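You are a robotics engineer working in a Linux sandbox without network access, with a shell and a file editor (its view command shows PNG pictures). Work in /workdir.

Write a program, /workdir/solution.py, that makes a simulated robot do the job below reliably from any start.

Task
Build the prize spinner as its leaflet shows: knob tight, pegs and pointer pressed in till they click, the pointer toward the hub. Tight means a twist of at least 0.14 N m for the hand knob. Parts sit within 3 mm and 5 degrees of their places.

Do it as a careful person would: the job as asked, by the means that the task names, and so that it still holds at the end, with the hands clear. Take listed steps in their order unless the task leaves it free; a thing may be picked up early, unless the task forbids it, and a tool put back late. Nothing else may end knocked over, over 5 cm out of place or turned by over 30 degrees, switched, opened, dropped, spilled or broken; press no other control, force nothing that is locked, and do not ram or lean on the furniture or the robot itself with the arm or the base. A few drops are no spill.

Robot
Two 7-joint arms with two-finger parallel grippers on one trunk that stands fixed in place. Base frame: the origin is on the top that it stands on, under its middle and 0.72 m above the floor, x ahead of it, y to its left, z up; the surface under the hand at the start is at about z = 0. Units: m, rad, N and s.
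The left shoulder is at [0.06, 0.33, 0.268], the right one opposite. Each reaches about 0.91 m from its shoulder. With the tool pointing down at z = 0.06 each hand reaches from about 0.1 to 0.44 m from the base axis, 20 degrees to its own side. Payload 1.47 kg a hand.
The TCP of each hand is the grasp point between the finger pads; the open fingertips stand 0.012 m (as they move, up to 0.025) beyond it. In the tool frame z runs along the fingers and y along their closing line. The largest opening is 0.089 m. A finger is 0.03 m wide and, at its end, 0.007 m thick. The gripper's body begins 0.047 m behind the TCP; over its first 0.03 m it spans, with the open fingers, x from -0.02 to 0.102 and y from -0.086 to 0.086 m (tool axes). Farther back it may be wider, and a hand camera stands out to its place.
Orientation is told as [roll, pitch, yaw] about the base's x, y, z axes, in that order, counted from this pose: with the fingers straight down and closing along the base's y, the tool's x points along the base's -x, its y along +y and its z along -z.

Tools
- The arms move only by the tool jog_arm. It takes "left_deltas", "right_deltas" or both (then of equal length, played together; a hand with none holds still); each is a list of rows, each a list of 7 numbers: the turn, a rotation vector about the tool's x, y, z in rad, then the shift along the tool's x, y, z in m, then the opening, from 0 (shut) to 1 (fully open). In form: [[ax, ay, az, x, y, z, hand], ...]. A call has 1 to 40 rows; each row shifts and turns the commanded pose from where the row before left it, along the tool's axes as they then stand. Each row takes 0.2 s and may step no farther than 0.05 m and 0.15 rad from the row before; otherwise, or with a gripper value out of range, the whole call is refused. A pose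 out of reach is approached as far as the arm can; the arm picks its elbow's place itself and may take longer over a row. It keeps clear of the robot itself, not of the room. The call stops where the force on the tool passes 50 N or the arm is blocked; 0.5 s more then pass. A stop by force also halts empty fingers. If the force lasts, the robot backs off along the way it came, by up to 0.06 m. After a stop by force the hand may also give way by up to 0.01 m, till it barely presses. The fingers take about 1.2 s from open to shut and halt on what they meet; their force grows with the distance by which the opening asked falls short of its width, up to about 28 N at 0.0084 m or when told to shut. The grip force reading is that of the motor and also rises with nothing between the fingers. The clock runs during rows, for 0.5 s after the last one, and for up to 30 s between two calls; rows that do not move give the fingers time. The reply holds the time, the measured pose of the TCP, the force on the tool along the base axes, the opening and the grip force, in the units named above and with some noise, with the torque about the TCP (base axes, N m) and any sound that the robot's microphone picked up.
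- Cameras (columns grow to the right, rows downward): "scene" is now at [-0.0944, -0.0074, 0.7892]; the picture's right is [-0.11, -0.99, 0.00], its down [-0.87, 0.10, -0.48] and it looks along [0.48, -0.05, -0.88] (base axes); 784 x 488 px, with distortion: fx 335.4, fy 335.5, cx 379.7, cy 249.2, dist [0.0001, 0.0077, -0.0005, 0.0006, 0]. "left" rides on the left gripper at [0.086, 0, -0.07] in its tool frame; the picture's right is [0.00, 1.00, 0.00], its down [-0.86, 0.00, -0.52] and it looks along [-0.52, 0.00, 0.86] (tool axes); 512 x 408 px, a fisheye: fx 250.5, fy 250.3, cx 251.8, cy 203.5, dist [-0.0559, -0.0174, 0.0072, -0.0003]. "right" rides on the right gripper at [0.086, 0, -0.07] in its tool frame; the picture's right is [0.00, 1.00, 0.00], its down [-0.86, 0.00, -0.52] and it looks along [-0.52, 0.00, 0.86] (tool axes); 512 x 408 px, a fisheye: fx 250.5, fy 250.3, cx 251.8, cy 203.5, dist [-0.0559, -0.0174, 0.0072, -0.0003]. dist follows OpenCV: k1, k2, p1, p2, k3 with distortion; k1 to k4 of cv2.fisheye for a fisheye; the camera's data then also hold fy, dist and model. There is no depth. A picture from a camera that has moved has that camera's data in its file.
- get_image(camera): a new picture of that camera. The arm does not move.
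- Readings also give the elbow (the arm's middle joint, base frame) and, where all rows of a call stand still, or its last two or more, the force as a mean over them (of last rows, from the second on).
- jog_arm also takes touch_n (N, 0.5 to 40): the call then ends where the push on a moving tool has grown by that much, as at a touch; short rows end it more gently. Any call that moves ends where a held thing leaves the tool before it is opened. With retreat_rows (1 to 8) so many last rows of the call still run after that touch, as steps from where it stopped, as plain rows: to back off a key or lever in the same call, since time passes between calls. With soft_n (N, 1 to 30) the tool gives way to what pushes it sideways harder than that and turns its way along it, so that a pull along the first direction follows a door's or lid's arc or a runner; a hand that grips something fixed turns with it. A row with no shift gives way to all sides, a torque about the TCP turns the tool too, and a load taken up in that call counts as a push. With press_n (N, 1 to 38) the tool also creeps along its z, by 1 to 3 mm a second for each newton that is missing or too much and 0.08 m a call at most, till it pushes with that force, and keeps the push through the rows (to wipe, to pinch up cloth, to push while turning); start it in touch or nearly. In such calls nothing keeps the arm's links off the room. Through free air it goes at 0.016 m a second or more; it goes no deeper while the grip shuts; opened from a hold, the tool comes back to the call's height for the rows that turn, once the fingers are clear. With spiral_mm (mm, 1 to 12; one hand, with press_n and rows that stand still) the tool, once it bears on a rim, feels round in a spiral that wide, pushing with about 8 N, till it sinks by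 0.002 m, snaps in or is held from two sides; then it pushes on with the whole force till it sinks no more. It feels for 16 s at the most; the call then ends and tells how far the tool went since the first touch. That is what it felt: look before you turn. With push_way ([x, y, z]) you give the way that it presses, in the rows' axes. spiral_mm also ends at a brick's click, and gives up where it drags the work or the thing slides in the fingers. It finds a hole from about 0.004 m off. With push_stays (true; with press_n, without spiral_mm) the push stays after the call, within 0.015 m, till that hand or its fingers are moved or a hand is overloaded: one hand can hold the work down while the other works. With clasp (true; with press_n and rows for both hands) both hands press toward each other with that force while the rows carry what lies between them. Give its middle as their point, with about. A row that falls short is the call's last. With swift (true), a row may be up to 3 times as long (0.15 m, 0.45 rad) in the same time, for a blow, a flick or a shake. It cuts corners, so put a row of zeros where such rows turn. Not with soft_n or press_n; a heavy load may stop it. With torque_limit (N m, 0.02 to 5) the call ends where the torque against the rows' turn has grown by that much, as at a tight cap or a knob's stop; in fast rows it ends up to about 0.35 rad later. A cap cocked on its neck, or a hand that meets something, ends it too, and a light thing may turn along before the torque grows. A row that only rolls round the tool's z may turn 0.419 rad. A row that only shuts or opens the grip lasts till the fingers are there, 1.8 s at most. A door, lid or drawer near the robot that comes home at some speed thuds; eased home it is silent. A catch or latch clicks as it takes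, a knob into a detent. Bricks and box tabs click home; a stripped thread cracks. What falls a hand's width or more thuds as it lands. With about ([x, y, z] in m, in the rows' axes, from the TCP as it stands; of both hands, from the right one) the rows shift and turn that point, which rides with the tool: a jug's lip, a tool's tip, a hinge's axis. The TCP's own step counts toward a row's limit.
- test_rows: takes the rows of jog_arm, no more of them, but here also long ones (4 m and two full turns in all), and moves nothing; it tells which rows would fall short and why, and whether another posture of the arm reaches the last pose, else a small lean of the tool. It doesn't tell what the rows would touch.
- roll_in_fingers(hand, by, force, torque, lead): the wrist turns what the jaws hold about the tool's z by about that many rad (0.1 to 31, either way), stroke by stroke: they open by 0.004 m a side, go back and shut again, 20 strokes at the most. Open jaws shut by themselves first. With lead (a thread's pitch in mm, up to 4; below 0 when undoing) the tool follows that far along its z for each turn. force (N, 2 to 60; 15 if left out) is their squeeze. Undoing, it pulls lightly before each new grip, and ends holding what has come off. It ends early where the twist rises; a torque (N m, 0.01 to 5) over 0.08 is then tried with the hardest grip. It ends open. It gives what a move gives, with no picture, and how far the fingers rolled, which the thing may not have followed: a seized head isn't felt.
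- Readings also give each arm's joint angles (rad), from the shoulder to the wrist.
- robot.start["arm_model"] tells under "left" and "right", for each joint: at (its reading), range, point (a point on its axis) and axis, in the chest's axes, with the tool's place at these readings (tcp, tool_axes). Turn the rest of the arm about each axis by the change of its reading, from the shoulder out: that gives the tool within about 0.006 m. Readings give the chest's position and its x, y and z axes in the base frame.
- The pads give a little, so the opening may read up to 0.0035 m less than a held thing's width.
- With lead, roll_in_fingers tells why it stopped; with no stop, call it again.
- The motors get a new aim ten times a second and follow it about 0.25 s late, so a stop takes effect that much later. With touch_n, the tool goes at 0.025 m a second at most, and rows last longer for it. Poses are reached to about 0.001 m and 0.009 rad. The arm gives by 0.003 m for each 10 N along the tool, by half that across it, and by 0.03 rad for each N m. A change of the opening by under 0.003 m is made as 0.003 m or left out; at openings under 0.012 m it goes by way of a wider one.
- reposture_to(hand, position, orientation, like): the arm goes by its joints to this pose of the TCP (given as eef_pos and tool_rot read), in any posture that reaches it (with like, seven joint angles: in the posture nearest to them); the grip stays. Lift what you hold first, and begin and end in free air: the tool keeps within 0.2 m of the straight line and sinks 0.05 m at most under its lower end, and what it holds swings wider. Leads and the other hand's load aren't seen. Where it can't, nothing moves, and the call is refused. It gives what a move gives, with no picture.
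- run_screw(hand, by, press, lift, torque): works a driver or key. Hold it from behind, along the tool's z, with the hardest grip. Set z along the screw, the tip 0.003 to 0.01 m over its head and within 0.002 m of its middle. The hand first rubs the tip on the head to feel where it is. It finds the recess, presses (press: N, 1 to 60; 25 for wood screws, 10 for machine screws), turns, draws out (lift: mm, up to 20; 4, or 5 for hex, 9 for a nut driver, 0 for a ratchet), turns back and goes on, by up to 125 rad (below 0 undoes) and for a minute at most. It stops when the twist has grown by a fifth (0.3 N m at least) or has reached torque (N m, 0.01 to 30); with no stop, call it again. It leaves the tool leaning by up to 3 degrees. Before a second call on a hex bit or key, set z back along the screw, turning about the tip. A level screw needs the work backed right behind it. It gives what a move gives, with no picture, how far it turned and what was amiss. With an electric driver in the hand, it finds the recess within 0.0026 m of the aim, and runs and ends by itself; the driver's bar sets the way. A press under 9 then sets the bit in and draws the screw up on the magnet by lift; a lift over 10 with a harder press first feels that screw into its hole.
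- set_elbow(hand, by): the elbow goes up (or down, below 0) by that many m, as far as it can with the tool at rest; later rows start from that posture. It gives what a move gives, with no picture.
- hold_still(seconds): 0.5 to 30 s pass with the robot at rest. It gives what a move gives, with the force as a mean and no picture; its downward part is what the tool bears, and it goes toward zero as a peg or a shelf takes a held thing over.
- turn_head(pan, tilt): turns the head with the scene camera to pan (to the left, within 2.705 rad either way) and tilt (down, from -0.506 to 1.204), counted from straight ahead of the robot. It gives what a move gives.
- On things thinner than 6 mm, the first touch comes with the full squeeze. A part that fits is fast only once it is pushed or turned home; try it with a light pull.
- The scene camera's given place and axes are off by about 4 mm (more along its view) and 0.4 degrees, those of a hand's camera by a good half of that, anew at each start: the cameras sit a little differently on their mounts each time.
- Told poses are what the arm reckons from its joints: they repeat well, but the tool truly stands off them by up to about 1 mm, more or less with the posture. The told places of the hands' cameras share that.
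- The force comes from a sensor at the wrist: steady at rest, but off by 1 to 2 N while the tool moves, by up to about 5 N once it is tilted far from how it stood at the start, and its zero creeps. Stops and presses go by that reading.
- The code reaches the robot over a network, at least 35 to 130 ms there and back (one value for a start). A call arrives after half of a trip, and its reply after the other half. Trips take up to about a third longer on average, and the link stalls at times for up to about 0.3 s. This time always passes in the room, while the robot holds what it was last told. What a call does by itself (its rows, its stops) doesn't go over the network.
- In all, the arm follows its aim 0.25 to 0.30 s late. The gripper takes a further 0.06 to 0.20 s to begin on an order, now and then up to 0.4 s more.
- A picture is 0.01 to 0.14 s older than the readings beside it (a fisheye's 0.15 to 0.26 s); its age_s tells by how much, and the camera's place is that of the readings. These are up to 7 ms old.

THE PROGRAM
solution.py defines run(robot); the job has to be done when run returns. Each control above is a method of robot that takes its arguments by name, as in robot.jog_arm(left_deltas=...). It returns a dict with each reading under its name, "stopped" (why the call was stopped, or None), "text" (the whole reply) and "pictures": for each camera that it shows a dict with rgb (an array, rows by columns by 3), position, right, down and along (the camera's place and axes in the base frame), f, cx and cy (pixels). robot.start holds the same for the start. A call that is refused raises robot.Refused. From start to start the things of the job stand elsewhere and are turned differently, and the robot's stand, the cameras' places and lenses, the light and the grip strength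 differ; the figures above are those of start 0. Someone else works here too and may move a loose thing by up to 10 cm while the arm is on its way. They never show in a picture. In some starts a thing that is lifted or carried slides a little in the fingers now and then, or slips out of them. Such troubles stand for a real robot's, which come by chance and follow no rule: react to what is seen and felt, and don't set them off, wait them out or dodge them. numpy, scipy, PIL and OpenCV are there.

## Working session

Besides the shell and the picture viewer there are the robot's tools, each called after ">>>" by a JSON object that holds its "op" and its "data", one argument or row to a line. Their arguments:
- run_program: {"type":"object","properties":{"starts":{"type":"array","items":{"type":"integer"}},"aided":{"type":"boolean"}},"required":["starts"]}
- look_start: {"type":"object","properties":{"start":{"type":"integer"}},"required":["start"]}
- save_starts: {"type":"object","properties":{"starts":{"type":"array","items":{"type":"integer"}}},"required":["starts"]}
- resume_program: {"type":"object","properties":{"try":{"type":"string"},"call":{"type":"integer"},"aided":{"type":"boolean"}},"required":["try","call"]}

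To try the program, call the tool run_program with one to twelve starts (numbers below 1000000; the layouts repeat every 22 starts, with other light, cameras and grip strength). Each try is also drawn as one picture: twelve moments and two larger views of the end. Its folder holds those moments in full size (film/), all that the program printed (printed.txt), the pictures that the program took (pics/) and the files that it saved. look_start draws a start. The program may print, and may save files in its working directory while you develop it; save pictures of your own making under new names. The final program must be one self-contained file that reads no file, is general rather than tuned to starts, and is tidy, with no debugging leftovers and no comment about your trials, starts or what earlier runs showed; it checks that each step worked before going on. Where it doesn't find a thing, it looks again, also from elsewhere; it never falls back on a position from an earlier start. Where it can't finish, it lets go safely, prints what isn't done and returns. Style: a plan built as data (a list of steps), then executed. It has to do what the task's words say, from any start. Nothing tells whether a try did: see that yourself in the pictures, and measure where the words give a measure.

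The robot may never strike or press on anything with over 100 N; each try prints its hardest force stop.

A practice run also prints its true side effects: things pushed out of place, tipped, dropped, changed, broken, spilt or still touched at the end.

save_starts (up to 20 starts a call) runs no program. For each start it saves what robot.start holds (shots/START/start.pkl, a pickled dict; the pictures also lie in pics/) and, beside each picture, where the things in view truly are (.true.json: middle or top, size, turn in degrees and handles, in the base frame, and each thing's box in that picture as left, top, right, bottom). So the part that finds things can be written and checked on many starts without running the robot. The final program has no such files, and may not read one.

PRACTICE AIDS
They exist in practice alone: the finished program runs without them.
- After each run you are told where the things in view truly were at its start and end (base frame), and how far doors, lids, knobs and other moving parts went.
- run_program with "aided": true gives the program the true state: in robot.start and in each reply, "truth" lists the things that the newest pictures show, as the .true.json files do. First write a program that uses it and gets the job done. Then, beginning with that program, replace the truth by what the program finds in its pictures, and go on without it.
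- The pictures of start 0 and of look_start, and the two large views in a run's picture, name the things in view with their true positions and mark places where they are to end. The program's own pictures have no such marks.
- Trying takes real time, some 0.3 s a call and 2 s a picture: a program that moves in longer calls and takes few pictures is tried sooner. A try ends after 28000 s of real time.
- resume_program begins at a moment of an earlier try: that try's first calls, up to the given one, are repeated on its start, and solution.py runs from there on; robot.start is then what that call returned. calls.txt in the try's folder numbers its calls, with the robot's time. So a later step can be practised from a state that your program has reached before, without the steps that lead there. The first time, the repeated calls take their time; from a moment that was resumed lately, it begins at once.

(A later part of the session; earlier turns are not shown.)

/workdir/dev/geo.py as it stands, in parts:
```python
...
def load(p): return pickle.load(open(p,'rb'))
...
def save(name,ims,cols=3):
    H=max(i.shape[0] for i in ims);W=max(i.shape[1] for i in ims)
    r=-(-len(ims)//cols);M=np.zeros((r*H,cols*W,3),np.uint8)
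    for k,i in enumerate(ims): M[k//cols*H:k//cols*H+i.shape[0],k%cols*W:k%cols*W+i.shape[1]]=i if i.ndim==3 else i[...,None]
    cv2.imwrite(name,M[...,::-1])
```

View /workdir/v/a.png

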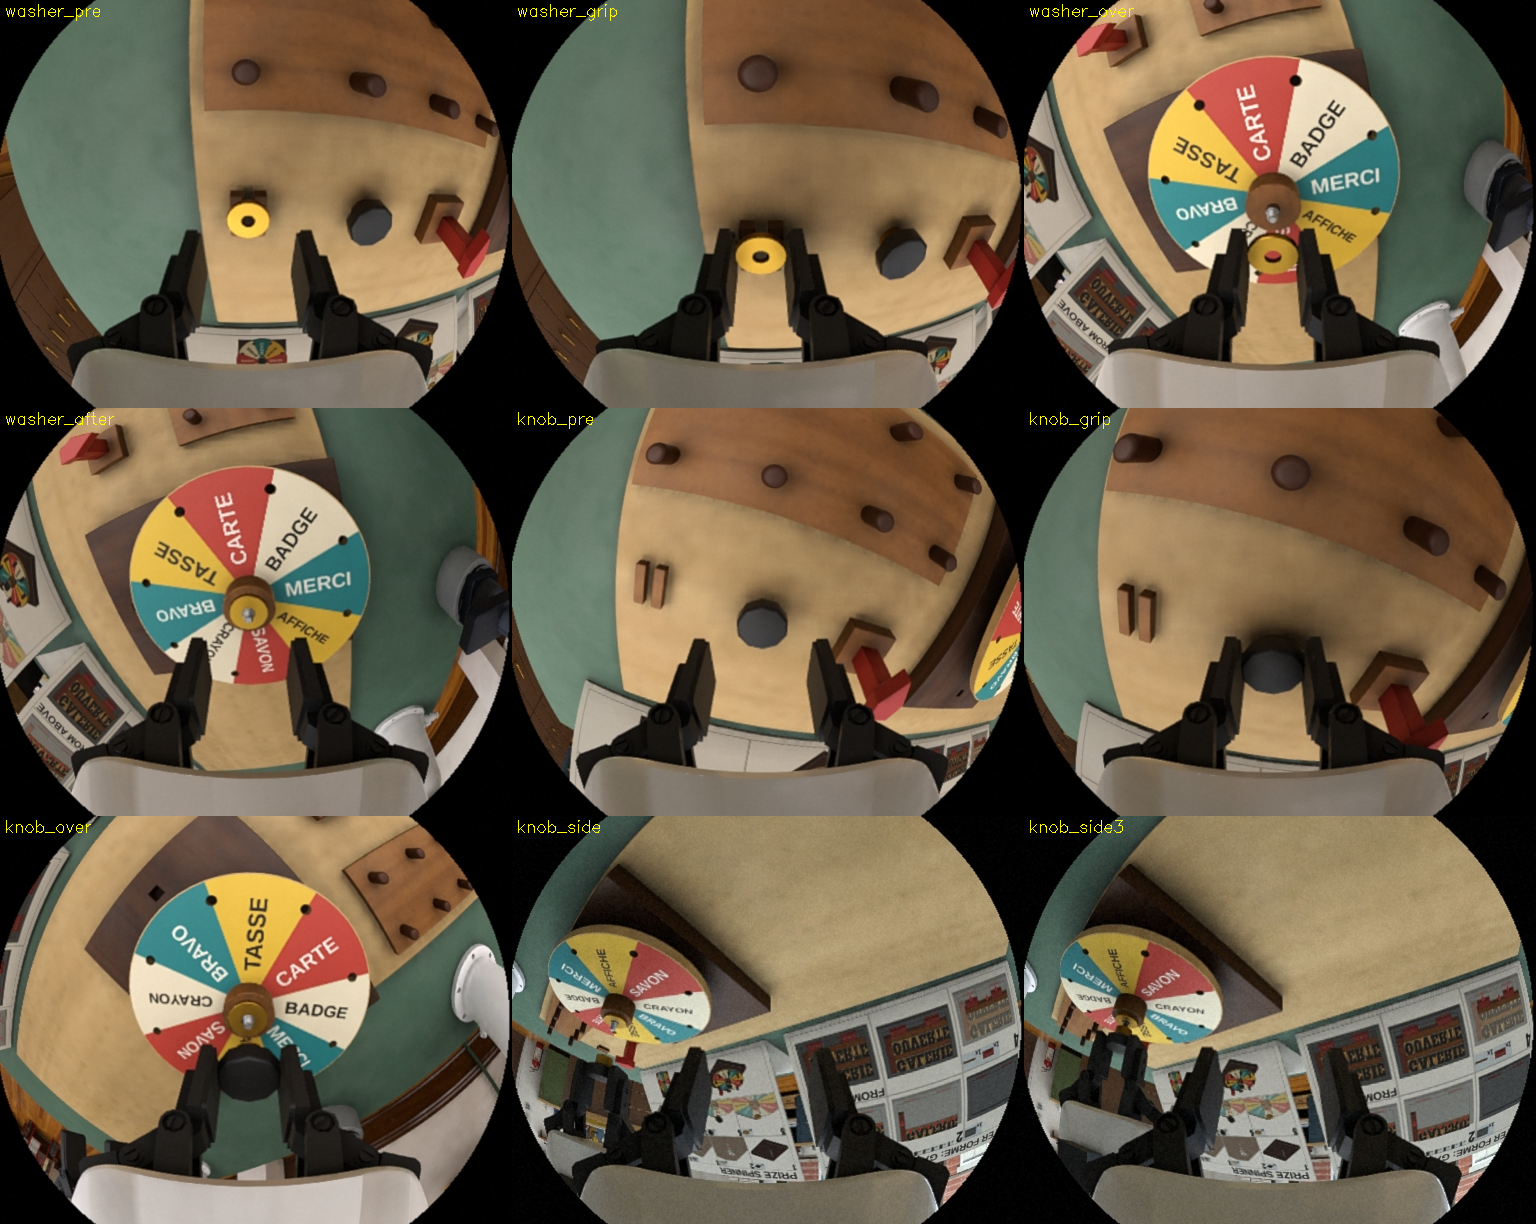

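```bash
cd /workdir && ls && ls dev runs runs/011_start0 && cat dev/lib1.py && cat dev/core0.py
```

```text
dev
pics
runs
shots
solution.py
start0
tab.py
v
dev:
core0.py
fit0.py
geo.py
kin.py
lib0.py
lib1.py
m1.py
m2.py
mont.py
pr.sh
up.py

runs:
002_start1
004_start0
005_start0
006_start0
007_start0
008_start0
009_start0
010_start0
011_start0

runs/011_start0:
calls.txt
film
film.png
peg0_grip.pkl
peg0_grip.png
peg0_held.pkl
peg0_held.png
peg0_lift.pkl
peg0_lift.png
peg0_over.pkl
peg0_over.png
peg0_over2.pkl
peg0_over2.png
peg0_pre.pkl
peg0_pre.png
peg_side.pkl
peg_side.png
pics
printed.txt
solution.py
import math, json, pickle, time
import numpy as np, cv2
from scipy.spatial.transform import Rotation as Rot
R0=np.diag([-1.,1.,-1.]); Z=np.array([0,0,1.])
def rmat(rpy): return Rot.from_euler('xyz',rpy).as_matrix()@R0
def down(yaw=0.,pitch=0.,roll=0.): return rmat([roll,pitch,yaw])
class Stop(Exception): pass
class Bot:
    def __init__(s,robot):
        s.r=robot; s.last=robot.start; s.n=0
        s.open={h:min(1,robot.start[h+'_width']/0.0888) if robot.start[h+'_grip_force']<5 else 0 for h in('left','right')}
        s.cmd={h:s.pose(h) for h in('left','right')}
    def pose(s,h): return np.array(s.last[h+'_eef_pos']),rmat(s.last[h+'_tool_rot'])
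    def sync(s,h): s.cmd[h]=s.pose(h)
    def rows(s,h,p,R,op=None,step=.04,turn=.14):
        p0,Ra=s.cmd[h]; op=s.open[h] if op is None else op
        rv=Rot.from_matrix(Ra.T@R).as_rotvec(); d=np.array(p)-p0
        n=max(1,math.ceil(np.linalg.norm(d)/step),math.ceil(np.linalg.norm(rv)/turn))
        out=[];Rc=Ra
        for i in range(n):
            out.append([*(rv/n),*(Rc.T@d/n),op]); Rc=Rc@Rot.from_rotvec(rv/n).as_matrix()
        s.open[h]=op
        return [[float(v) for v in r] for r in out]
    def move(s,h,p,R=None,op=None,step=.04,**kw):
        if R is None: R=s.cmd[h][1]
        p=np.array(p,float)
        rows=s.rows(h,p,R,op,step)
        for i in range(0,len(rows),40):
            s.last=s.r.jog_arm(**{h+"_deltas":rows[i:i+40]},**kw)
            if s.last['stopped']: break
        q,Rq=s.pose(h); s.cmd[h]=(p,R)
        print('move',h,np.round(p,4),'err',np.round((q-p)*1e3,1),np.round(np.degrees(Rot.from_matrix(Rq@R.T).as_rotvec()),2),s.last['stopped'],s.last[h+'_ft_force'],s.last[h+'_joint angles'],s.extra())
        if s.last['stopped'] or np.linalg.norm(q-p)>.004:
            s.sync(h)
            if not kw: raise Stop('short')
        return s.last
    def extra(s): return [l for l in s.last['text'].split('\n') if not any(l.startswith(k) for k in('t:','left_','right_','chest','head pan','left joints','right joints'))]
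    def snap(s,cam,name):
        time.sleep(.3); r=s.r.get_image(camera=cam); p=r['pictures'][cam]
        cv2.imwrite(name+'.png',p['rgb'][...,::-1])
        pickle.dump((p,{k:v for k,v in r.items() if k!='pictures'}),open(name+'.pkl','wb'))
        s.tr=r.get('truth',[])
        return p
    def brief(s,h,tag=''):
        r=s.last
        print(tag,'t',r['t'],r[h+'_eef_pos'],r[h+'_tool_rot'],'F',r[h+'_ft_force'],'T',r[h+'_wrist_torque'],'w',r[h+'_width'],r[h+'_grip_force'],r['stopped'],s.extra())
    def grip(s,h,w):
        s.open[h]=float(np.clip(w/0.0888,0,1))
        s.last=s.r.jog_arm(**{h+'_deltas':[[0,0,0,0,0,0,s.open[h]]]}); s.brief(h,'grip')
    def still(s,h,n,**kw):
        s.last=s.r.jog_arm(**{h+'_deltas':[[0,0,0,0,0,0,s.open[h]]]*n},**kw); s.brief(h,'still')
        if kw: s.sync(h)
    def truth(s,name):
        for x in s.tr:
            if name in x['name']: print('   TRUTH',x)

from scipy.optimize import least_squares
from scipy.ndimage import gaussian_filter1d
def axes(c):
    M=np.array([c['right'],c['down'],c['along']],float); u,s,vt=np.linalg.svd(M); return u@vt
def project(c,P):
    P=np.asarray(P,float); q=(P-np.array(c['position']))@axes(c).T
    k=c['dist']
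    if c['model']=='fisheye':
        r=np.hypot(q[...,0],q[...,1])+1e-12; th=np.arctan2(r,q[...,2]); t2=th*th
        d=th*(1+t2*(k[0]+t2*(k[1]+t2*(k[2]+t2*k[3]))))/r
        return np.stack([c['f']*q[...,0]*d+c['cx'],c['fy']*q[...,1]*d+c['cy']],-1)
    x=q[...,0]/q[...,2];y=q[...,1]/q[...,2];r2=x*x+y*y;d=1+r2*(k[0]+r2*(k[1]+r2*k[4]))
    return np.stack([c['f']*(x*d+2*k[2]*x*y+k[3]*(r2+2*x*x))+c['cx'],c['fy']*(y*d+k[2]*(r2+2*y*y)+2*k[3]*x*y)+c['cy']],-1)
def ray(c,uv):
    uv=np.asarray(uv,float); x=(uv[...,0]-c['cx'])/c['f'];y=(uv[...,1]-c['cy'])/c['fy'];k=c['dist']
    if c['model']=='fisheye':
        rd=np.hypot(x,y)+1e-12; th=rd.copy()
        for _ in range(30):
            t2=th*th; th=rd/(1+t2*(k[0]+t2*(k[1]+t2*(k[2]+t2*k[3]))))
        v=np.stack([np.sin(th)*x/rd,np.sin(th)*y/rd,np.cos(th)],-1)
    else:
        v=np.stack([x,y,np.ones_like(x)],-1)
    return v@axes(c)
def plane(c,uv,z):
    d=ray(c,uv);p=np.array(c['position']);return p+d*((z-p[2])/d[...,2])[...,None]
def tri(obs):
    A=np.zeros((3,3));b=np.zeros(3)
    for c,uv in obs:
        d=ray(c,uv);d/=np.linalg.norm(d);M=np.eye(3)-np.outer(d,d);A+=M;b+=M@np.array(c['position'])
    return np.linalg.solve(A,b)
def circ(c,r,n,z=0):
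    a=np.arange(n)*2*np.pi/n; u=np.stack([np.cos(a),np.sin(a),0*a],1)
    return np.array([c[0],c[1],z])+r*u, np.stack([-u[:,1],u[:,0],0*a],1)
def wheel_parts(rim=.095,rh=.081,rr=.00325,hub=.018):
    out={}
    L=[];H=[]
    for k in range(8):
        a=np.pi/8+k*np.pi/4;u=np.array([np.cos(a),np.sin(a),0]);r=np.r_[np.linspace(.04,.074,14),.088,.091]
        L.append((r[:,None]*u,np.tile(u,(len(r),1)))); H.append(circ(rh*u,rr,12))
    cat=lambda l:(np.concatenate([x[0] for x in l]),np.concatenate([x[1] for x in l]))
    return dict(lines=cat(L),holes=cat(H),rim=circ([0,0],rim,96),bore=circ([0,0],.00425,16,hub))
def edges(c,P,T,reach):
    uv=project(c,P);t=project(c,P+T*1e-4)-uv;t/=np.linalg.norm(t,axis=1)[:,None];n=np.stack([t[:,1],-t[:,0]],1)
    s=np.arange(-reach-2,reach+2.01,.25)
    img=c['rgb'].astype(np.float32);pr=0
    for o in(-.7,0,.7):
        g=(uv[:,None]+s[None,:,None]*n[:,None]+o*t[:,None]).astype(np.float32)
        pr=pr+cv2.remap(img,g[...,0],g[...,1],cv2.INTER_CUBIC)/3
    d=np.linalg.norm(gaussian_filter1d(pr,2.5,axis=1,order=1),axis=2)*4
    w=d*np.exp(-.5*(s/(reach*1.2))**2)*(abs(s)<=reach)
    i=w.argmax(1);k=np.arange(len(P))
    for _ in range(3):
        i=np.clip(i,1,len(s)-2);i=i+np.argmax([d[k,i-1],d[k,i],d[k,i+1]],0)-1
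    i=np.clip(i,1,len(s)-2)
    a,b,e=d[k,i-1],d[k,i],d[k,i+1];off=s[i]+.25*np.clip(.5*(a-e)/np.minimum(a-2*b+e,-1e-6),-1,1)
    return uv+off[:,None]*n,n,b
def place(x,P): return Rot.from_rotvec(x[3:6]).apply(P)+x[:3]
def fit(c,P,T,x,reaches=(6,3,2,1.5)):
    for r in reaches:
        q,n,g=edges(c,place(x,P),Rot.from_rotvec(x[3:6]).apply(T),r);w=np.clip(g/15,0,1)
        f=lambda x:((project(c,place(x,P))-q)*n).sum(1)*w
        x=least_squares(f,x,loss='soft_l1',f_scale=r/8,x_scale=[1e-3]*3+[1e-2]*3).x
    return x,q,n,w,f(x)

_p=wheel_parts(.094,.08,.0035,.018)
WP=np.concatenate([_p[k][0] for k in('lines','holes')]);WT=np.concatenate([_p[k][1] for k in('lines','holes')])
def cam(c,d):
    A=axes(c);c=dict(c);c['position']=c['position']+d[:3]@A;A=Rot.from_rotvec(d[3:6]).as_matrix()@A;c['right'],c['down'],c['along']=A;return c
def calibrate(pics,x):
    D=[]
    for c in pics:
        xx,q,n,w,res=fit(c,WP,WT,x,(8,5,3,2,1.5));D.append((c,q,n,w));print('  view',xx[:3]*1e3,np.degrees(xx[3:]),res.std())
    def f(v): return np.concatenate([((project(cam(c,v[6:12]),place(v[:6],WP))-q)*n).sum(1)*w for c,q,n,w in D]+[v[6:9]/.002,v[9:12]/.004])
    v=least_squares(f,np.r_[x,np.zeros(6)],loss='soft_l1',f_scale=.3,x_scale=1e-3).x
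    print('wheel',v[:3]*1e3,np.degrees(v[3:6]),'cam',v[6:9]*1e3,np.degrees(v[9:12]))
    return v[:6],v[6:]
np.set_printoptions(precision=4,suppress=True,linewidth=200)
```

```bash
cd /workdir && cat dev/geo.py dev/mont.py dev/pr.sh dev/kin.py; tail -n 90 solution.py
```

```text
import numpy as np, cv2, pickle
def load(p): return pickle.load(open(p,'rb'))
def axes(c):
    M=np.array([c['right'],c['down'],c['along']],float); u,s,vt=np.linalg.svd(M); return u@vt
def project(c,P):
    P=np.asarray(P,float); q=(P-np.array(c['position']))@axes(c).T
    k=c['dist']
    if c['model']=='fisheye':
        r=np.hypot(q[...,0],q[...,1])+1e-12; th=np.arctan2(r,q[...,2]); t2=th*th
        d=th*(1+t2*(k[0]+t2*(k[1]+t2*(k[2]+t2*k[3]))))/r
        return np.stack([c['f']*q[...,0]*d+c['cx'],c['fy']*q[...,1]*d+c['cy']],-1)
    x=q[...,0]/q[...,2];y=q[...,1]/q[...,2];r2=x*x+y*y;d=1+r2*(k[0]+r2*(k[1]+r2*k[4]))
    return np.stack([c['f']*(x*d+2*k[2]*x*y+k[3]*(r2+2*x*x))+c['cx'],c['fy']*(y*d+k[2]*(r2+2*y*y)+2*k[3]*x*y)+c['cy']],-1)
def ray(c,uv):
    uv=np.asarray(uv,float); x=(uv[...,0]-c['cx'])/c['f'];y=(uv[...,1]-c['cy'])/c['fy'];k=c['dist']
    if c['model']=='fisheye':
        rd=np.hypot(x,y)+1e-12; th=rd.copy()
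        for _ in range(30):
            t2=th*th; th=rd/(1+t2*(k[0]+t2*(k[1]+t2*(k[2]+t2*k[3]))))
        v=np.stack([np.sin(th)*x/rd,np.sin(th)*y/rd,np.cos(th)],-1)
    else:
        v=np.stack([x,y,np.ones_like(x)],-1)
    return v@axes(c)
def plane(c,uv,z):
    d=ray(c,uv);p=np.array(c['position']);return p+d*((z-p[2])/d[...,2])[...,None]
def tri(obs):
    A=np.zeros((3,3));b=np.zeros(3)
    for c,uv in obs:
        d=ray(c,uv);d/=np.linalg.norm(d);M=np.eye(3)-np.outer(d,d);A+=M;b+=M@np.array(c['position'])
    return np.linalg.solve(A,b)
def rect(c,org,eu,ev,half,res):
    n=int(half/res); g=np.arange(-n,n+1)*res
    P=np.array(org)+g[None,:,None]*np.array(eu)+g[:,None,None]*np.array(ev)
    uv=project(c,P).astype(np.float32)
    return cv2.remap(c['rgb'],uv[...,0],uv[...,1],cv2.INTER_CUBIC)
def grid(im,half,res,step=0.005):
    im=im.copy();n=im.shape[0]//2
    for k in range(-int(half/step),int(half/step)+1):
        x=int(round(n+k*step/res)); 
        for a in (0,n,im.shape[0]-1):
            cv2.line(im,(x,a-4),(x,a+4),(0,255,0),1);cv2.line(im,(a-4,x),(a+4,x),(0,255,0),1)
    return im
def save(name,ims,cols=3):
    H=max(i.shape[0] for i in ims);W=max(i.shape[1] for i in ims)
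    r=-(-len(ims)//cols);M=np.zeros((r*H,cols*W,3),np.uint8)
    for k,i in enumerate(ims): M[k//cols*H:k//cols*H+i.shape[0],k%cols*W:k%cols*W+i.shape[1]]=i if i.ndim==3 else i[...,None]
    cv2.imwrite(name,M[...,::-1])
import sys,cv2,numpy as np
# mont.py out cols scale files...
out=sys.argv[1];c=int(sys.argv[2]);s=float(sys.argv[3]);ims=[]
for f in sys.argv[4:]:
    im=cv2.imread(f); im=cv2.resize(im,None,fx=s,fy=s,interpolation=cv2.INTER_CUBIC)
    cv2.putText(im,f.split('/')[-1][:-4],(4,16),0,.55,(0,255,255),1); ims.append(im)
H=max(i.shape[0] for i in ims);W=max(i.shape[1] for i in ims)
r=-(-len(ims)//c);M=np.zeros((r*H,c*W,3),np.uint8)
for k,i in enumerate(ims): M[k//c*H:k//c*H+i.shape[0],k%c*W:k%c*W+i.shape[1]]=i
cv2.imwrite(out,M)
grep -v "wheel p" $1/printed.txt | sed 's/stopped in row \([0-9]*\) (\([a-z]*\) hand): the force on the tool changed by as much as was asked; the commanded pose now lies on the row.s line, as far along as the tool got/TOUCH\1/g' | cut -c1-${2:-330}
import numpy as np,pickle
from scipy.spatial.transform import Rotation as Rot
from scipy.optimize import least_squares
R0=np.diag([-1.,1.,-1.])
def down(yaw=0.,pitch=0.,roll=0.): return Rot.from_euler('xyz',[roll,pitch,yaw]).as_matrix()@R0
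S=pickle.load(open('/workdir/shots/0/start.pkl','rb'))
def fk(h,q,S=S):
    m=S['arm_model'][h];R=np.eye(3);t=np.zeros(3);pts=[]
    for a,p,d in zip(m['axis'],m['point'],np.array(q)-m['at']):
        a=np.array(a)/np.linalg.norm(a);p=np.array(p);pts.append(R@p+t+[0,0,.268])
        Q=Rot.from_rotvec(a*d).as_matrix();t=t+R@(p-Q@p);R=R@Q
    return R@np.array(m['tcp'])+t+[0,0,.268],R@np.array(m['tool_axes']).T,np.array(pts)
def ik(h,p,R,q0,fix=None):
    def f(q):
        a,B,_=fk(h,q);r=[*(a-p)*10,*Rot.from_matrix(B@R.T).as_rotvec()]
        r.append(q[fix[0]]-fix[1] if fix else 0)
        return r
    s=least_squares(f,q0);return s.x,s.cost
if __name__=='__main__':
    np.set_printoptions(precision=3,suppress=True,linewidth=200)
    print(fk('left',[0.559, -0.834, -0.887, 3.159, -0.899, 0.822, -2.564]))
    for h,p,q in [('left',[.21,.328,.025],[1.141, -0.935, -1.159, 3.135, -1.155, 0.937, -2.007]),('right',[.208,-.336,.04],[-1.141, -0.935, 1.159, 3.135, 1.155, 0.937, 2.007])]:
        print(h,p)
        sg=1 if h=='left' else -1
        for q3 in np.arange(1.0,2.4,.15):
            q,c=ik(h,np.array(p),down(0),q,(2,-sg*q3));pts=fk(h,q)[2];print(q,round(c,6),'elbow',pts[3],'wrist',pts[4])
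    else:
        v=np.stack([x,y,np.ones_like(x)],-1)
    return v@axes(c)
def plane(c,uv,z):
    d=ray(c,uv);p=np.array(c['position']);return p+d*((z-p[2])/d[...,2])[...,None]
def tri(obs):
    A=np.zeros((3,3));b=np.zeros(3)
    for c,uv in obs:
        d=ray(c,uv);d/=np.linalg.norm(d);M=np.eye(3)-np.outer(d,d);A+=M;b+=M@np.array(c['position'])
    return np.linalg.solve(A,b)
def circ(c,r,n,z=0):
    a=np.arange(n)*2*np.pi/n; u=np.stack([np.cos(a),np.sin(a),0*a],1)
    return np.array([c[0],c[1],z])+r*u, np.stack([-u[:,1],u[:,0],0*a],1)
def wheel_parts(rim=.095,rh=.081,rr=.00325,hub=.018):
    out={}
    L=[];H=[]
    for k in range(8):
        a=np.pi/8+k*np.pi/4;u=np.array([np.cos(a),np.sin(a),0]);r=np.r_[np.linspace(.04,.074,14),.088,.091]
        L.append((r[:,None]*u,np.tile(u,(len(r),1)))); H.append(circ(rh*u,rr,12))
    cat=lambda l:(np.concatenate([x[0] for x in l]),np.concatenate([x[1] for x in l]))
    return dict(lines=cat(L),holes=cat(H),rim=circ([0,0],rim,96),bore=circ([0,0],.00425,16,hub))
def edges(c,P,T,reach):
    uv=project(c,P);t=project(c,P+T*1e-4)-uv;t/=np.linalg.norm(t,axis=1)[:,None];n=np.stack([t[:,1],-t[:,0]],1)
    s=np.arange(-reach-2,reach+2.01,.25)
    img=c['rgb'].astype(np.float32);pr=0
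    for o in(-.7,0,.7):
        g=(uv[:,None]+s[None,:,None]*n[:,None]+o*t[:,None]).astype(np.float32)
        pr=pr+cv2.remap(img,g[...,0],g[...,1],cv2.INTER_CUBIC)/3
    d=np.linalg.norm(gaussian_filter1d(pr,2.5,axis=1,order=1),axis=2)*4
    w=d*np.exp(-.5*(s/(reach*1.2))**2)*(abs(s)<=reach)
    i=w.argmax(1);k=np.arange(len(P))
    for _ in range(3):
        i=np.clip(i,1,len(s)-2);i=i+np.argmax([d[k,i-1],d[k,i],d[k,i+1]],0)-1
    i=np.clip(i,1,len(s)-2)
    a,b,e=d[k,i-1],d[k,i],d[k,i+1];off=s[i]+.25*np.clip(.5*(a-e)/np.minimum(a-2*b+e,-1e-6),-1,1)
    return uv+off[:,None]*n,n,b
def place(x,P): return Rot.from_rotvec(x[3:6]).apply(P)+x[:3]
def fit(c,P,T,x,reaches=(6,3,2,1.5)):
    for r in reaches:
        q,n,g=edges(c,place(x,P),Rot.from_rotvec(x[3:6]).apply(T),r);w=np.clip(g/15,0,1)
        f=lambda x:((project(c,place(x,P))-q)*n).sum(1)*w
        x=least_squares(f,x,loss='soft_l1',f_scale=r/8,x_scale=[1e-3]*3+[1e-2]*3).x
    return x,q,n,w,f(x)

_p=wheel_parts(.094,.08,.0035,.018)
WP=np.concatenate([_p[k][0] for k in('lines','holes')]);WT=np.concatenate([_p[k][1] for k in('lines','holes')])
def cam(c,d):
    A=axes(c);c=dict(c);c['position']=c['position']+d[:3]@A;A=Rot.from_rotvec(d[3:6]).as_matrix()@A;c['right'],c['down'],c['along']=A;return c
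def calibrate(pics,x):
    D=[]
    for c in pics:
        xx,q,n,w,res=fit(c,WP,WT,x,(8,5,3,2,1.5));D.append((c,q,n,w));print('  view',xx[:3]*1e3,np.degrees(xx[3:]),res.std())
    def f(v): return np.concatenate([((project(cam(c,v[6:12]),place(v[:6],WP))-q)*n).sum(1)*w for c,q,n,w in D]+[v[6:9]/.002,v[9:12]/.004])
    v=least_squares(f,np.r_[x,np.zeros(6)],loss='soft_l1',f_scale=.3,x_scale=1e-3).x
    print('wheel',v[:3]*1e3,np.degrees(v[3:6]),'cam',v[6:9]*1e3,np.degrees(v[9:12]))
    return v[:6],v[6:]
np.set_printoptions(precision=4,suppress=True,linewidth=200)
def run(robot):
    b=Bot(robot); h='right'
    d=np.r_[np.array([1.3498,0.1687,0.3812])/1e3,np.radians([-0.0213,-0.1495,-0.1574])]
    x=np.array([.278,-.077,.068,0,0,-.045])
    p,R=b.cmd[h]
    b.move(h,p+[0,0,.05],R)
    b.move(h,p+[0,0,.05],down(2.3));b.move(h,p+[0,0,.05],down(1.2))
    pegs=[[.2825,-.2285],[.2225,-.2285],[.2815,-.2865],[.221,-.3445]]
    for k,xy in enumerate(pegs):
        bear=math.atan2(xy[1]+.33,xy[0]-.06)
        R=down(bear+.4,.2);tip=R@[0,0,.0249]
        b.move(h,np.array([*xy,.13])-tip,R,op=.3)
        b.move(h,np.array([*xy,.06])-tip,R); b.snap(h,f'peg{k}_pre')
        b.move(h,np.array([*xy,.031])-tip,R); b.grip(h,0); b.snap(h,f'peg{k}_grip')
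        pg,Rg=b.pose(h); foot=Rg.T@(np.array([*xy,.014])-pg); foot[1]=0
        b.move(h,np.array([*xy,.05])-tip,R,step=.005); b.snap(h,f'peg{k}_lift')
        b.move(h,np.array([*xy,.14])-tip,R); b.snap(h,f'peg{k}_held')
        a=np.pi/8+(5+k)*np.pi/4
        R=down(1.3,.2)
        hole=lambda: place(x,np.array([.08*np.cos(a),.08*np.sin(a),0]))
        b.move(h,hole()+[0,0,.055]-R@foot,R)
        b.move(h,hole()+[0,0,.02]-R@foot,R); c=cam(b.snap(h,f'peg{k}_over'),d)
        if k==0: b.snap('left','peg_side')
        x,q,n,w,res=fit(c,WP,WT,x);print('wheel',x[:3]*1e3,np.degrees(x[3:]),res.std())
        b.move(h,hole()+[0,0,.002]-R@foot,R); b.snap(h,f'peg{k}_over2')
        for z in (0,-.002,-.004,-.006,-.008,-.009,-.01,-.011,-.012,-.013,-.014,-.015):
            b.move(h,hole()+[0,0,z]-R@foot,R)
            if b.last[h+'_ft_force'][2]>(8 if z>-.005 else 20) or 'click' in b.last['text']: break
        b.snap(h,f'peg{k}_in'); print([(t['centre'],t['tilt'],t['foot_top_z']) for t in b.tr if t['name']=='wheel peg' and t['centre'][2]>.05])
        if 'click' not in b.last['text']:
            b.still(h,5,press_n=15,spiral_mm=3,push_way=list(R.T@-Z)); b.snap(h,f'peg{k}_sp')
        b.grip(h,.026); b.sync(h)
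        b.move(h,b.cmd[h][0]+[0,0,.06]); b.snap(h,f'peg{k}_after'); print([(t['centre'],t['tilt'],t['foot_top_z']) for t in b.tr if t['name']=='wheel peg' and t['centre'][2]>.05]); b.truth('painted')
```

```bash
cd /workdir && python dev/mont.py v/a.png 3 1.1 runs/011_start0/peg0_{pre,grip,lift,held,over,over2}.png && sh dev/pr.sh runs/011_start0 | tail -30
```

```text
move right [ 0.2779 -0.0766  0.1764] err [-0.4 -0.4  0.2] [ 0.04 -0.11  0.11] None [0.1, -0.2, 0.1] [0.452, -0.443, 0.401, 2.592, 0.185, 0.962, 0.396] []
move right [ 0.2779 -0.0766  0.1764] err [ 0.1 -0.4  0.3] [-0.14 -0.28 -0.06] None [0.0, 0.1, 0.2] [0.236, -0.487, 0.597, 2.581, 0.312, 0.995, 1.447] []
move right [ 0.2779 -0.0766  0.1764] err [ 0.1 -0.3 -0.1] [ 0.11 -0.04 -0.06] None [0.0, -0.1, 0.0] [0.017, -0.571, 0.789, 2.569, 0.461, 1.045, 2.421] []
move right [ 0.2858 -0.2249  0.1544] err [-0.2 -0.8 -0.3] [0.24 0.01 0.02] None [0.8, 0.2, 0.1] [-0.182, -0.663, 0.644, 2.717, 0.309, 1.183, 2.485] []
move right [ 0.2858 -0.2249  0.0844] err [-0.  -0.   0.5] [-0.17  0.15  0.06] None [0.8, 1.0, 0.2] [-0.23, -0.475, 0.777, 2.815, 0.323, 0.904, 2.539] []
move right [ 0.2858 -0.2249  0.0554] err [ 0.1  0.2 -0.2] [-0.17  0.15  0.06] None [0.5, 0.3, 0.5] [-0.283, -0.356, 0.845, 2.843, 0.29, 0.761, 2.585] []
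grip t 328.2 [0.2858, -0.2246, 0.0556] [-0.002, 0.202, 0.829] F [0.6, 0.2, 0.3] T [-0.03, 0.09, 0.01] w 0.0115 28.0 None []
move right [ 0.2858 -0.2249  0.0744] err [-0.   0.1  0.7] [-0.16 -0.01  0.08] None [0.9, 0.4, -0.1] [-0.243, -0.44, 0.798, 2.826, 0.318, 0.857, 2.55] []
move right [ 0.2858 -0.2249  0.1644] err [-0.4  0.1 -0.2] [-0.13  0.12 -0.06] None [0.2, 0.4, 0.2] [-0.187, -0.679, 0.641, 2.693, 0.302, 1.223, 2.485] []
move right [ 0.2454 -0.1446  0.1646] err [-0.1  0.9  0.7] [-0.19 -0.24 -0.11] None [0.7, 0.3, 0.1] [0.051, -0.689, 0.759, 2.658, 0.349, 1.215, 2.335] []
move right [ 0.2454 -0.1446  0.1296] err [-0.5  0.4  0.5] [-0.19 -0.24 -0.23] None [0.7, 0.5, 0.4] [0.035, -0.625, 0.824, 2.721, 0.374, 1.087, 2.353] []
wheel [278.831  -77.4363  68.5173] [-0.0688 -0.4643 -3.1004] 0.9012292827927103
move right [ 0.2456 -0.1447  0.112 ] err [0.1 0.  0.3] [-0.19 -0.24 -0.29] None [0.7, 0.4, 0.1] [0.017, -0.578, 0.862, 2.747, 0.38, 1.014, 2.363] []
move right [ 0.2456 -0.1447  0.11  ] err [0.3 0.  0.2] [-0.19 -0.24 -0.23] None [1.0, -0.1, 0.5] [0.016, -0.572, 0.867, 2.749, 0.38, 1.005, 2.365] []
move right [ 0.2456 -0.1447  0.108 ] err [ 0.3 -0.3  0.2] [-0.19 -0.24 -0.23] None [0.5, 0.6, 0.5] [0.014, -0.567, 0.871, 2.752, 0.38, 0.997, 2.367] []
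move right [ 0.2456 -0.1447  0.106 ] err [0.3 0.  1.2] [-0.08 -0.27 -0.23] None [0.4, 0.6, 2.5] [0.012, -0.564, 0.874, 2.752, 0.38, 0.991, 2.367] []
move right [ 0.2456 -0.1447  0.104 ] err [0.7 0.1 2.8] [-0.3  -0.21 -0.23] None [-0.8, -1.5, 8.3] [0.009, -0.559, 0.878, 2.751, 0.377, 0.991, 2.37] []
move right [ 0.2456 -0.1447  0.102 ] err [0.6 1.  4.4] [-0.33 -0.32 -0.21] None [-0.3, -1.3, 10.3] [0.009, -0.559, 0.881, 2.751, 0.379, 0.988, 2.372] []
Traceback (most recent call last):
  File "solution.py", line 160, in run
    b.move(h,hole()+[0,0,z]-R@foot,R)
    ~~~~~~^^^^^^^^^^^^^^^^^^^^^^^^^^^
  File "solution.py", line 35, in move
    if not kw: raise Stop('short')
               ^^^^^^^^^^^^^^^^^^^
<run_path>.Stop: short
```

View /workdir/v/a.png

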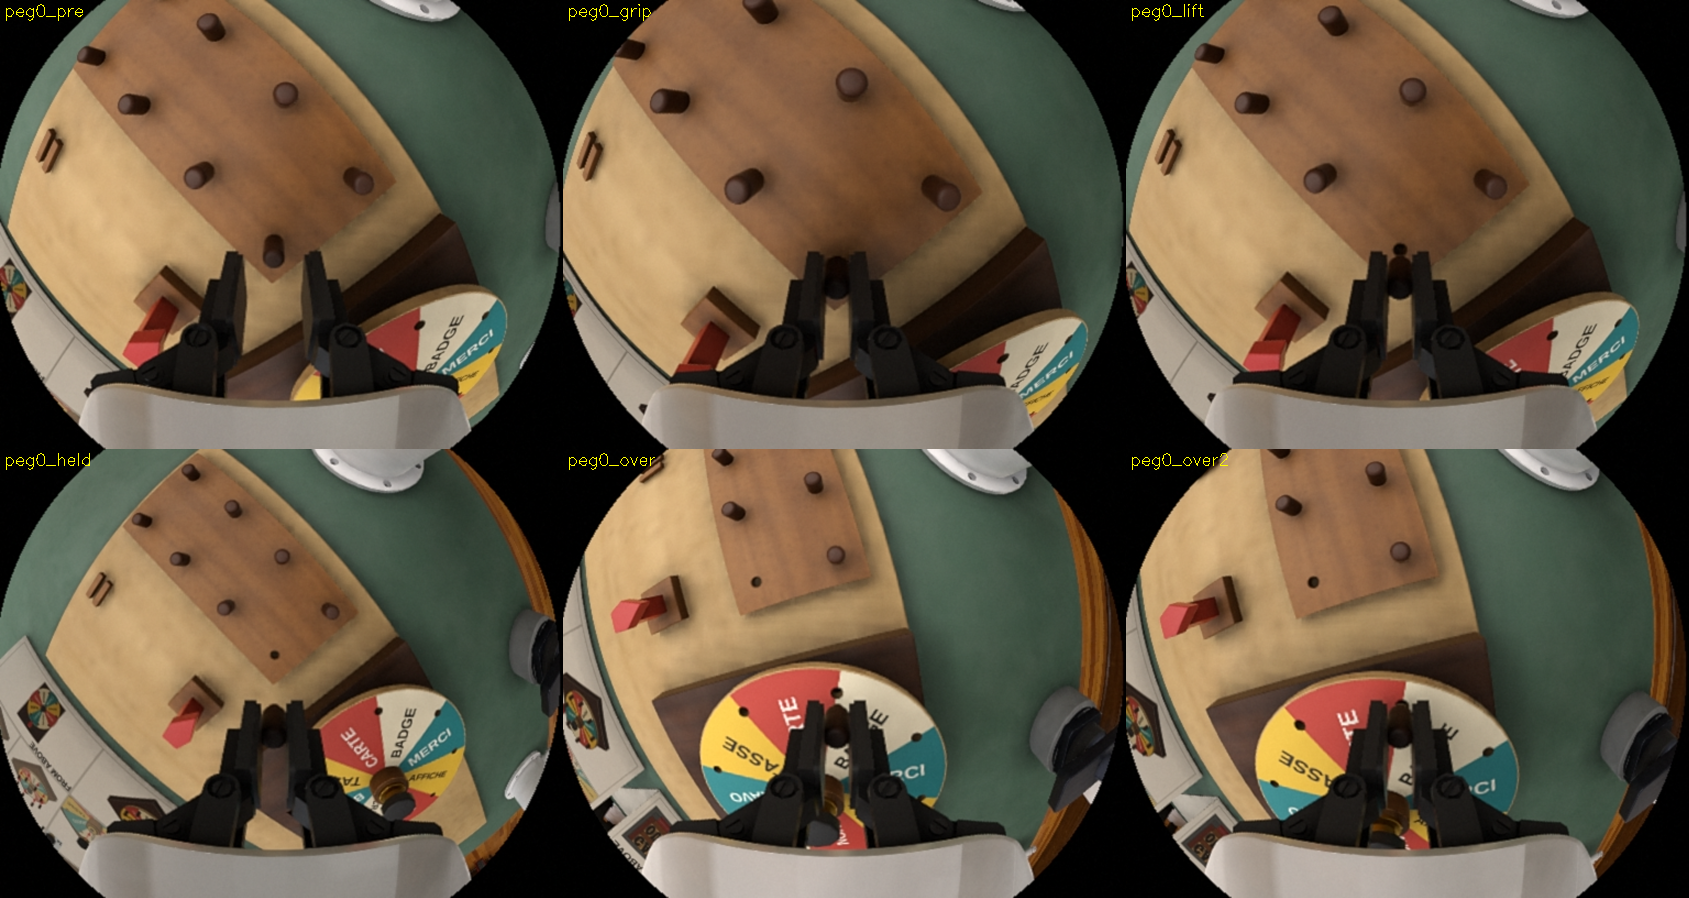

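View /workdir/start0/pics/000_scene.png

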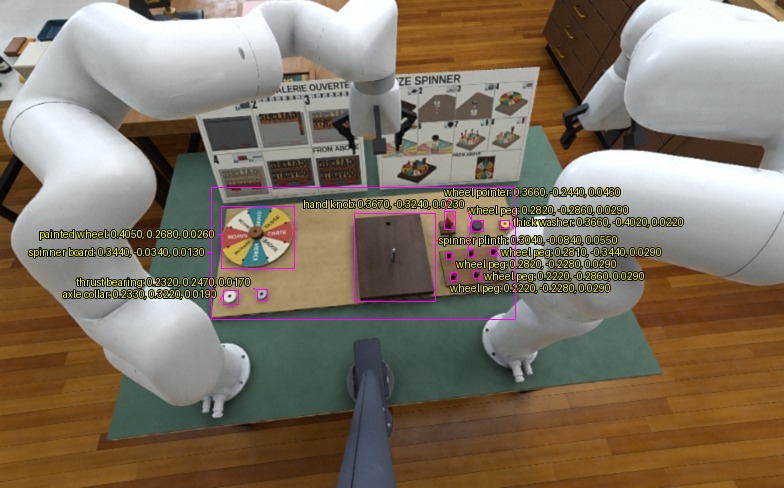

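```bash
cd /workdir && tail -n 28 runs/011_start0/calls.txt | cut -c1-200; python - <<'E'
import sys; sys.path.insert(0,'dev')
from geo import *
import cv2
ims=[]
for n in ['peg_side']:
    p,r=load(f'runs/011_start0/{n}.pkl'); print(p['position']); 
    ims.append(cv2.resize(p['rgb'],None,fx=2,fy=2,interpolation=cv2.INTER_CUBIC))
for n in ['peg0_held','peg0_lift','peg0_over']:
    p,r=load(f'runs/011_start0/{n}.pkl')
    ims.append(cv2.resize(p['rgb'][195:297,188:316],None,fx=8,fy=8,interpolation=cv2.INTER_CUBIC))
save('v/a.png',ims,2)
E
```

```text
123 281.4 s roll_in_fingers
124 281.8 s get_image
125 317.5 s roll_in_fingers
126 317.8 s get_image
127 318.8 s jog_arm
128 321.1 s jog_arm
129 323.4 s jog_arm
130 324.7 s jog_arm
131 325.7 s jog_arm
132 326.0 s get_image
133 326.8 s jog_arm
134 328.2 s jog_arm
135 328.5 s get_image
136 329.9 s jog_arm
137 330.2 s get_image
138 331.4 s jog_arm
139 331.8 s get_image
140 333.1 s jog_arm
141 333.9 s jog_arm
142 334.2 s get_image
143 334.6 s get_image
144 335.4 s jog_arm
145 335.7 s get_image
146 336.5 s jog_arm
147 337.3 s jog_arm
148 338.0 s jog_arm
149 338.8 s jog_arm
150 339.6 s jog_arm
[0.2098 0.1402 0.19  ]
```

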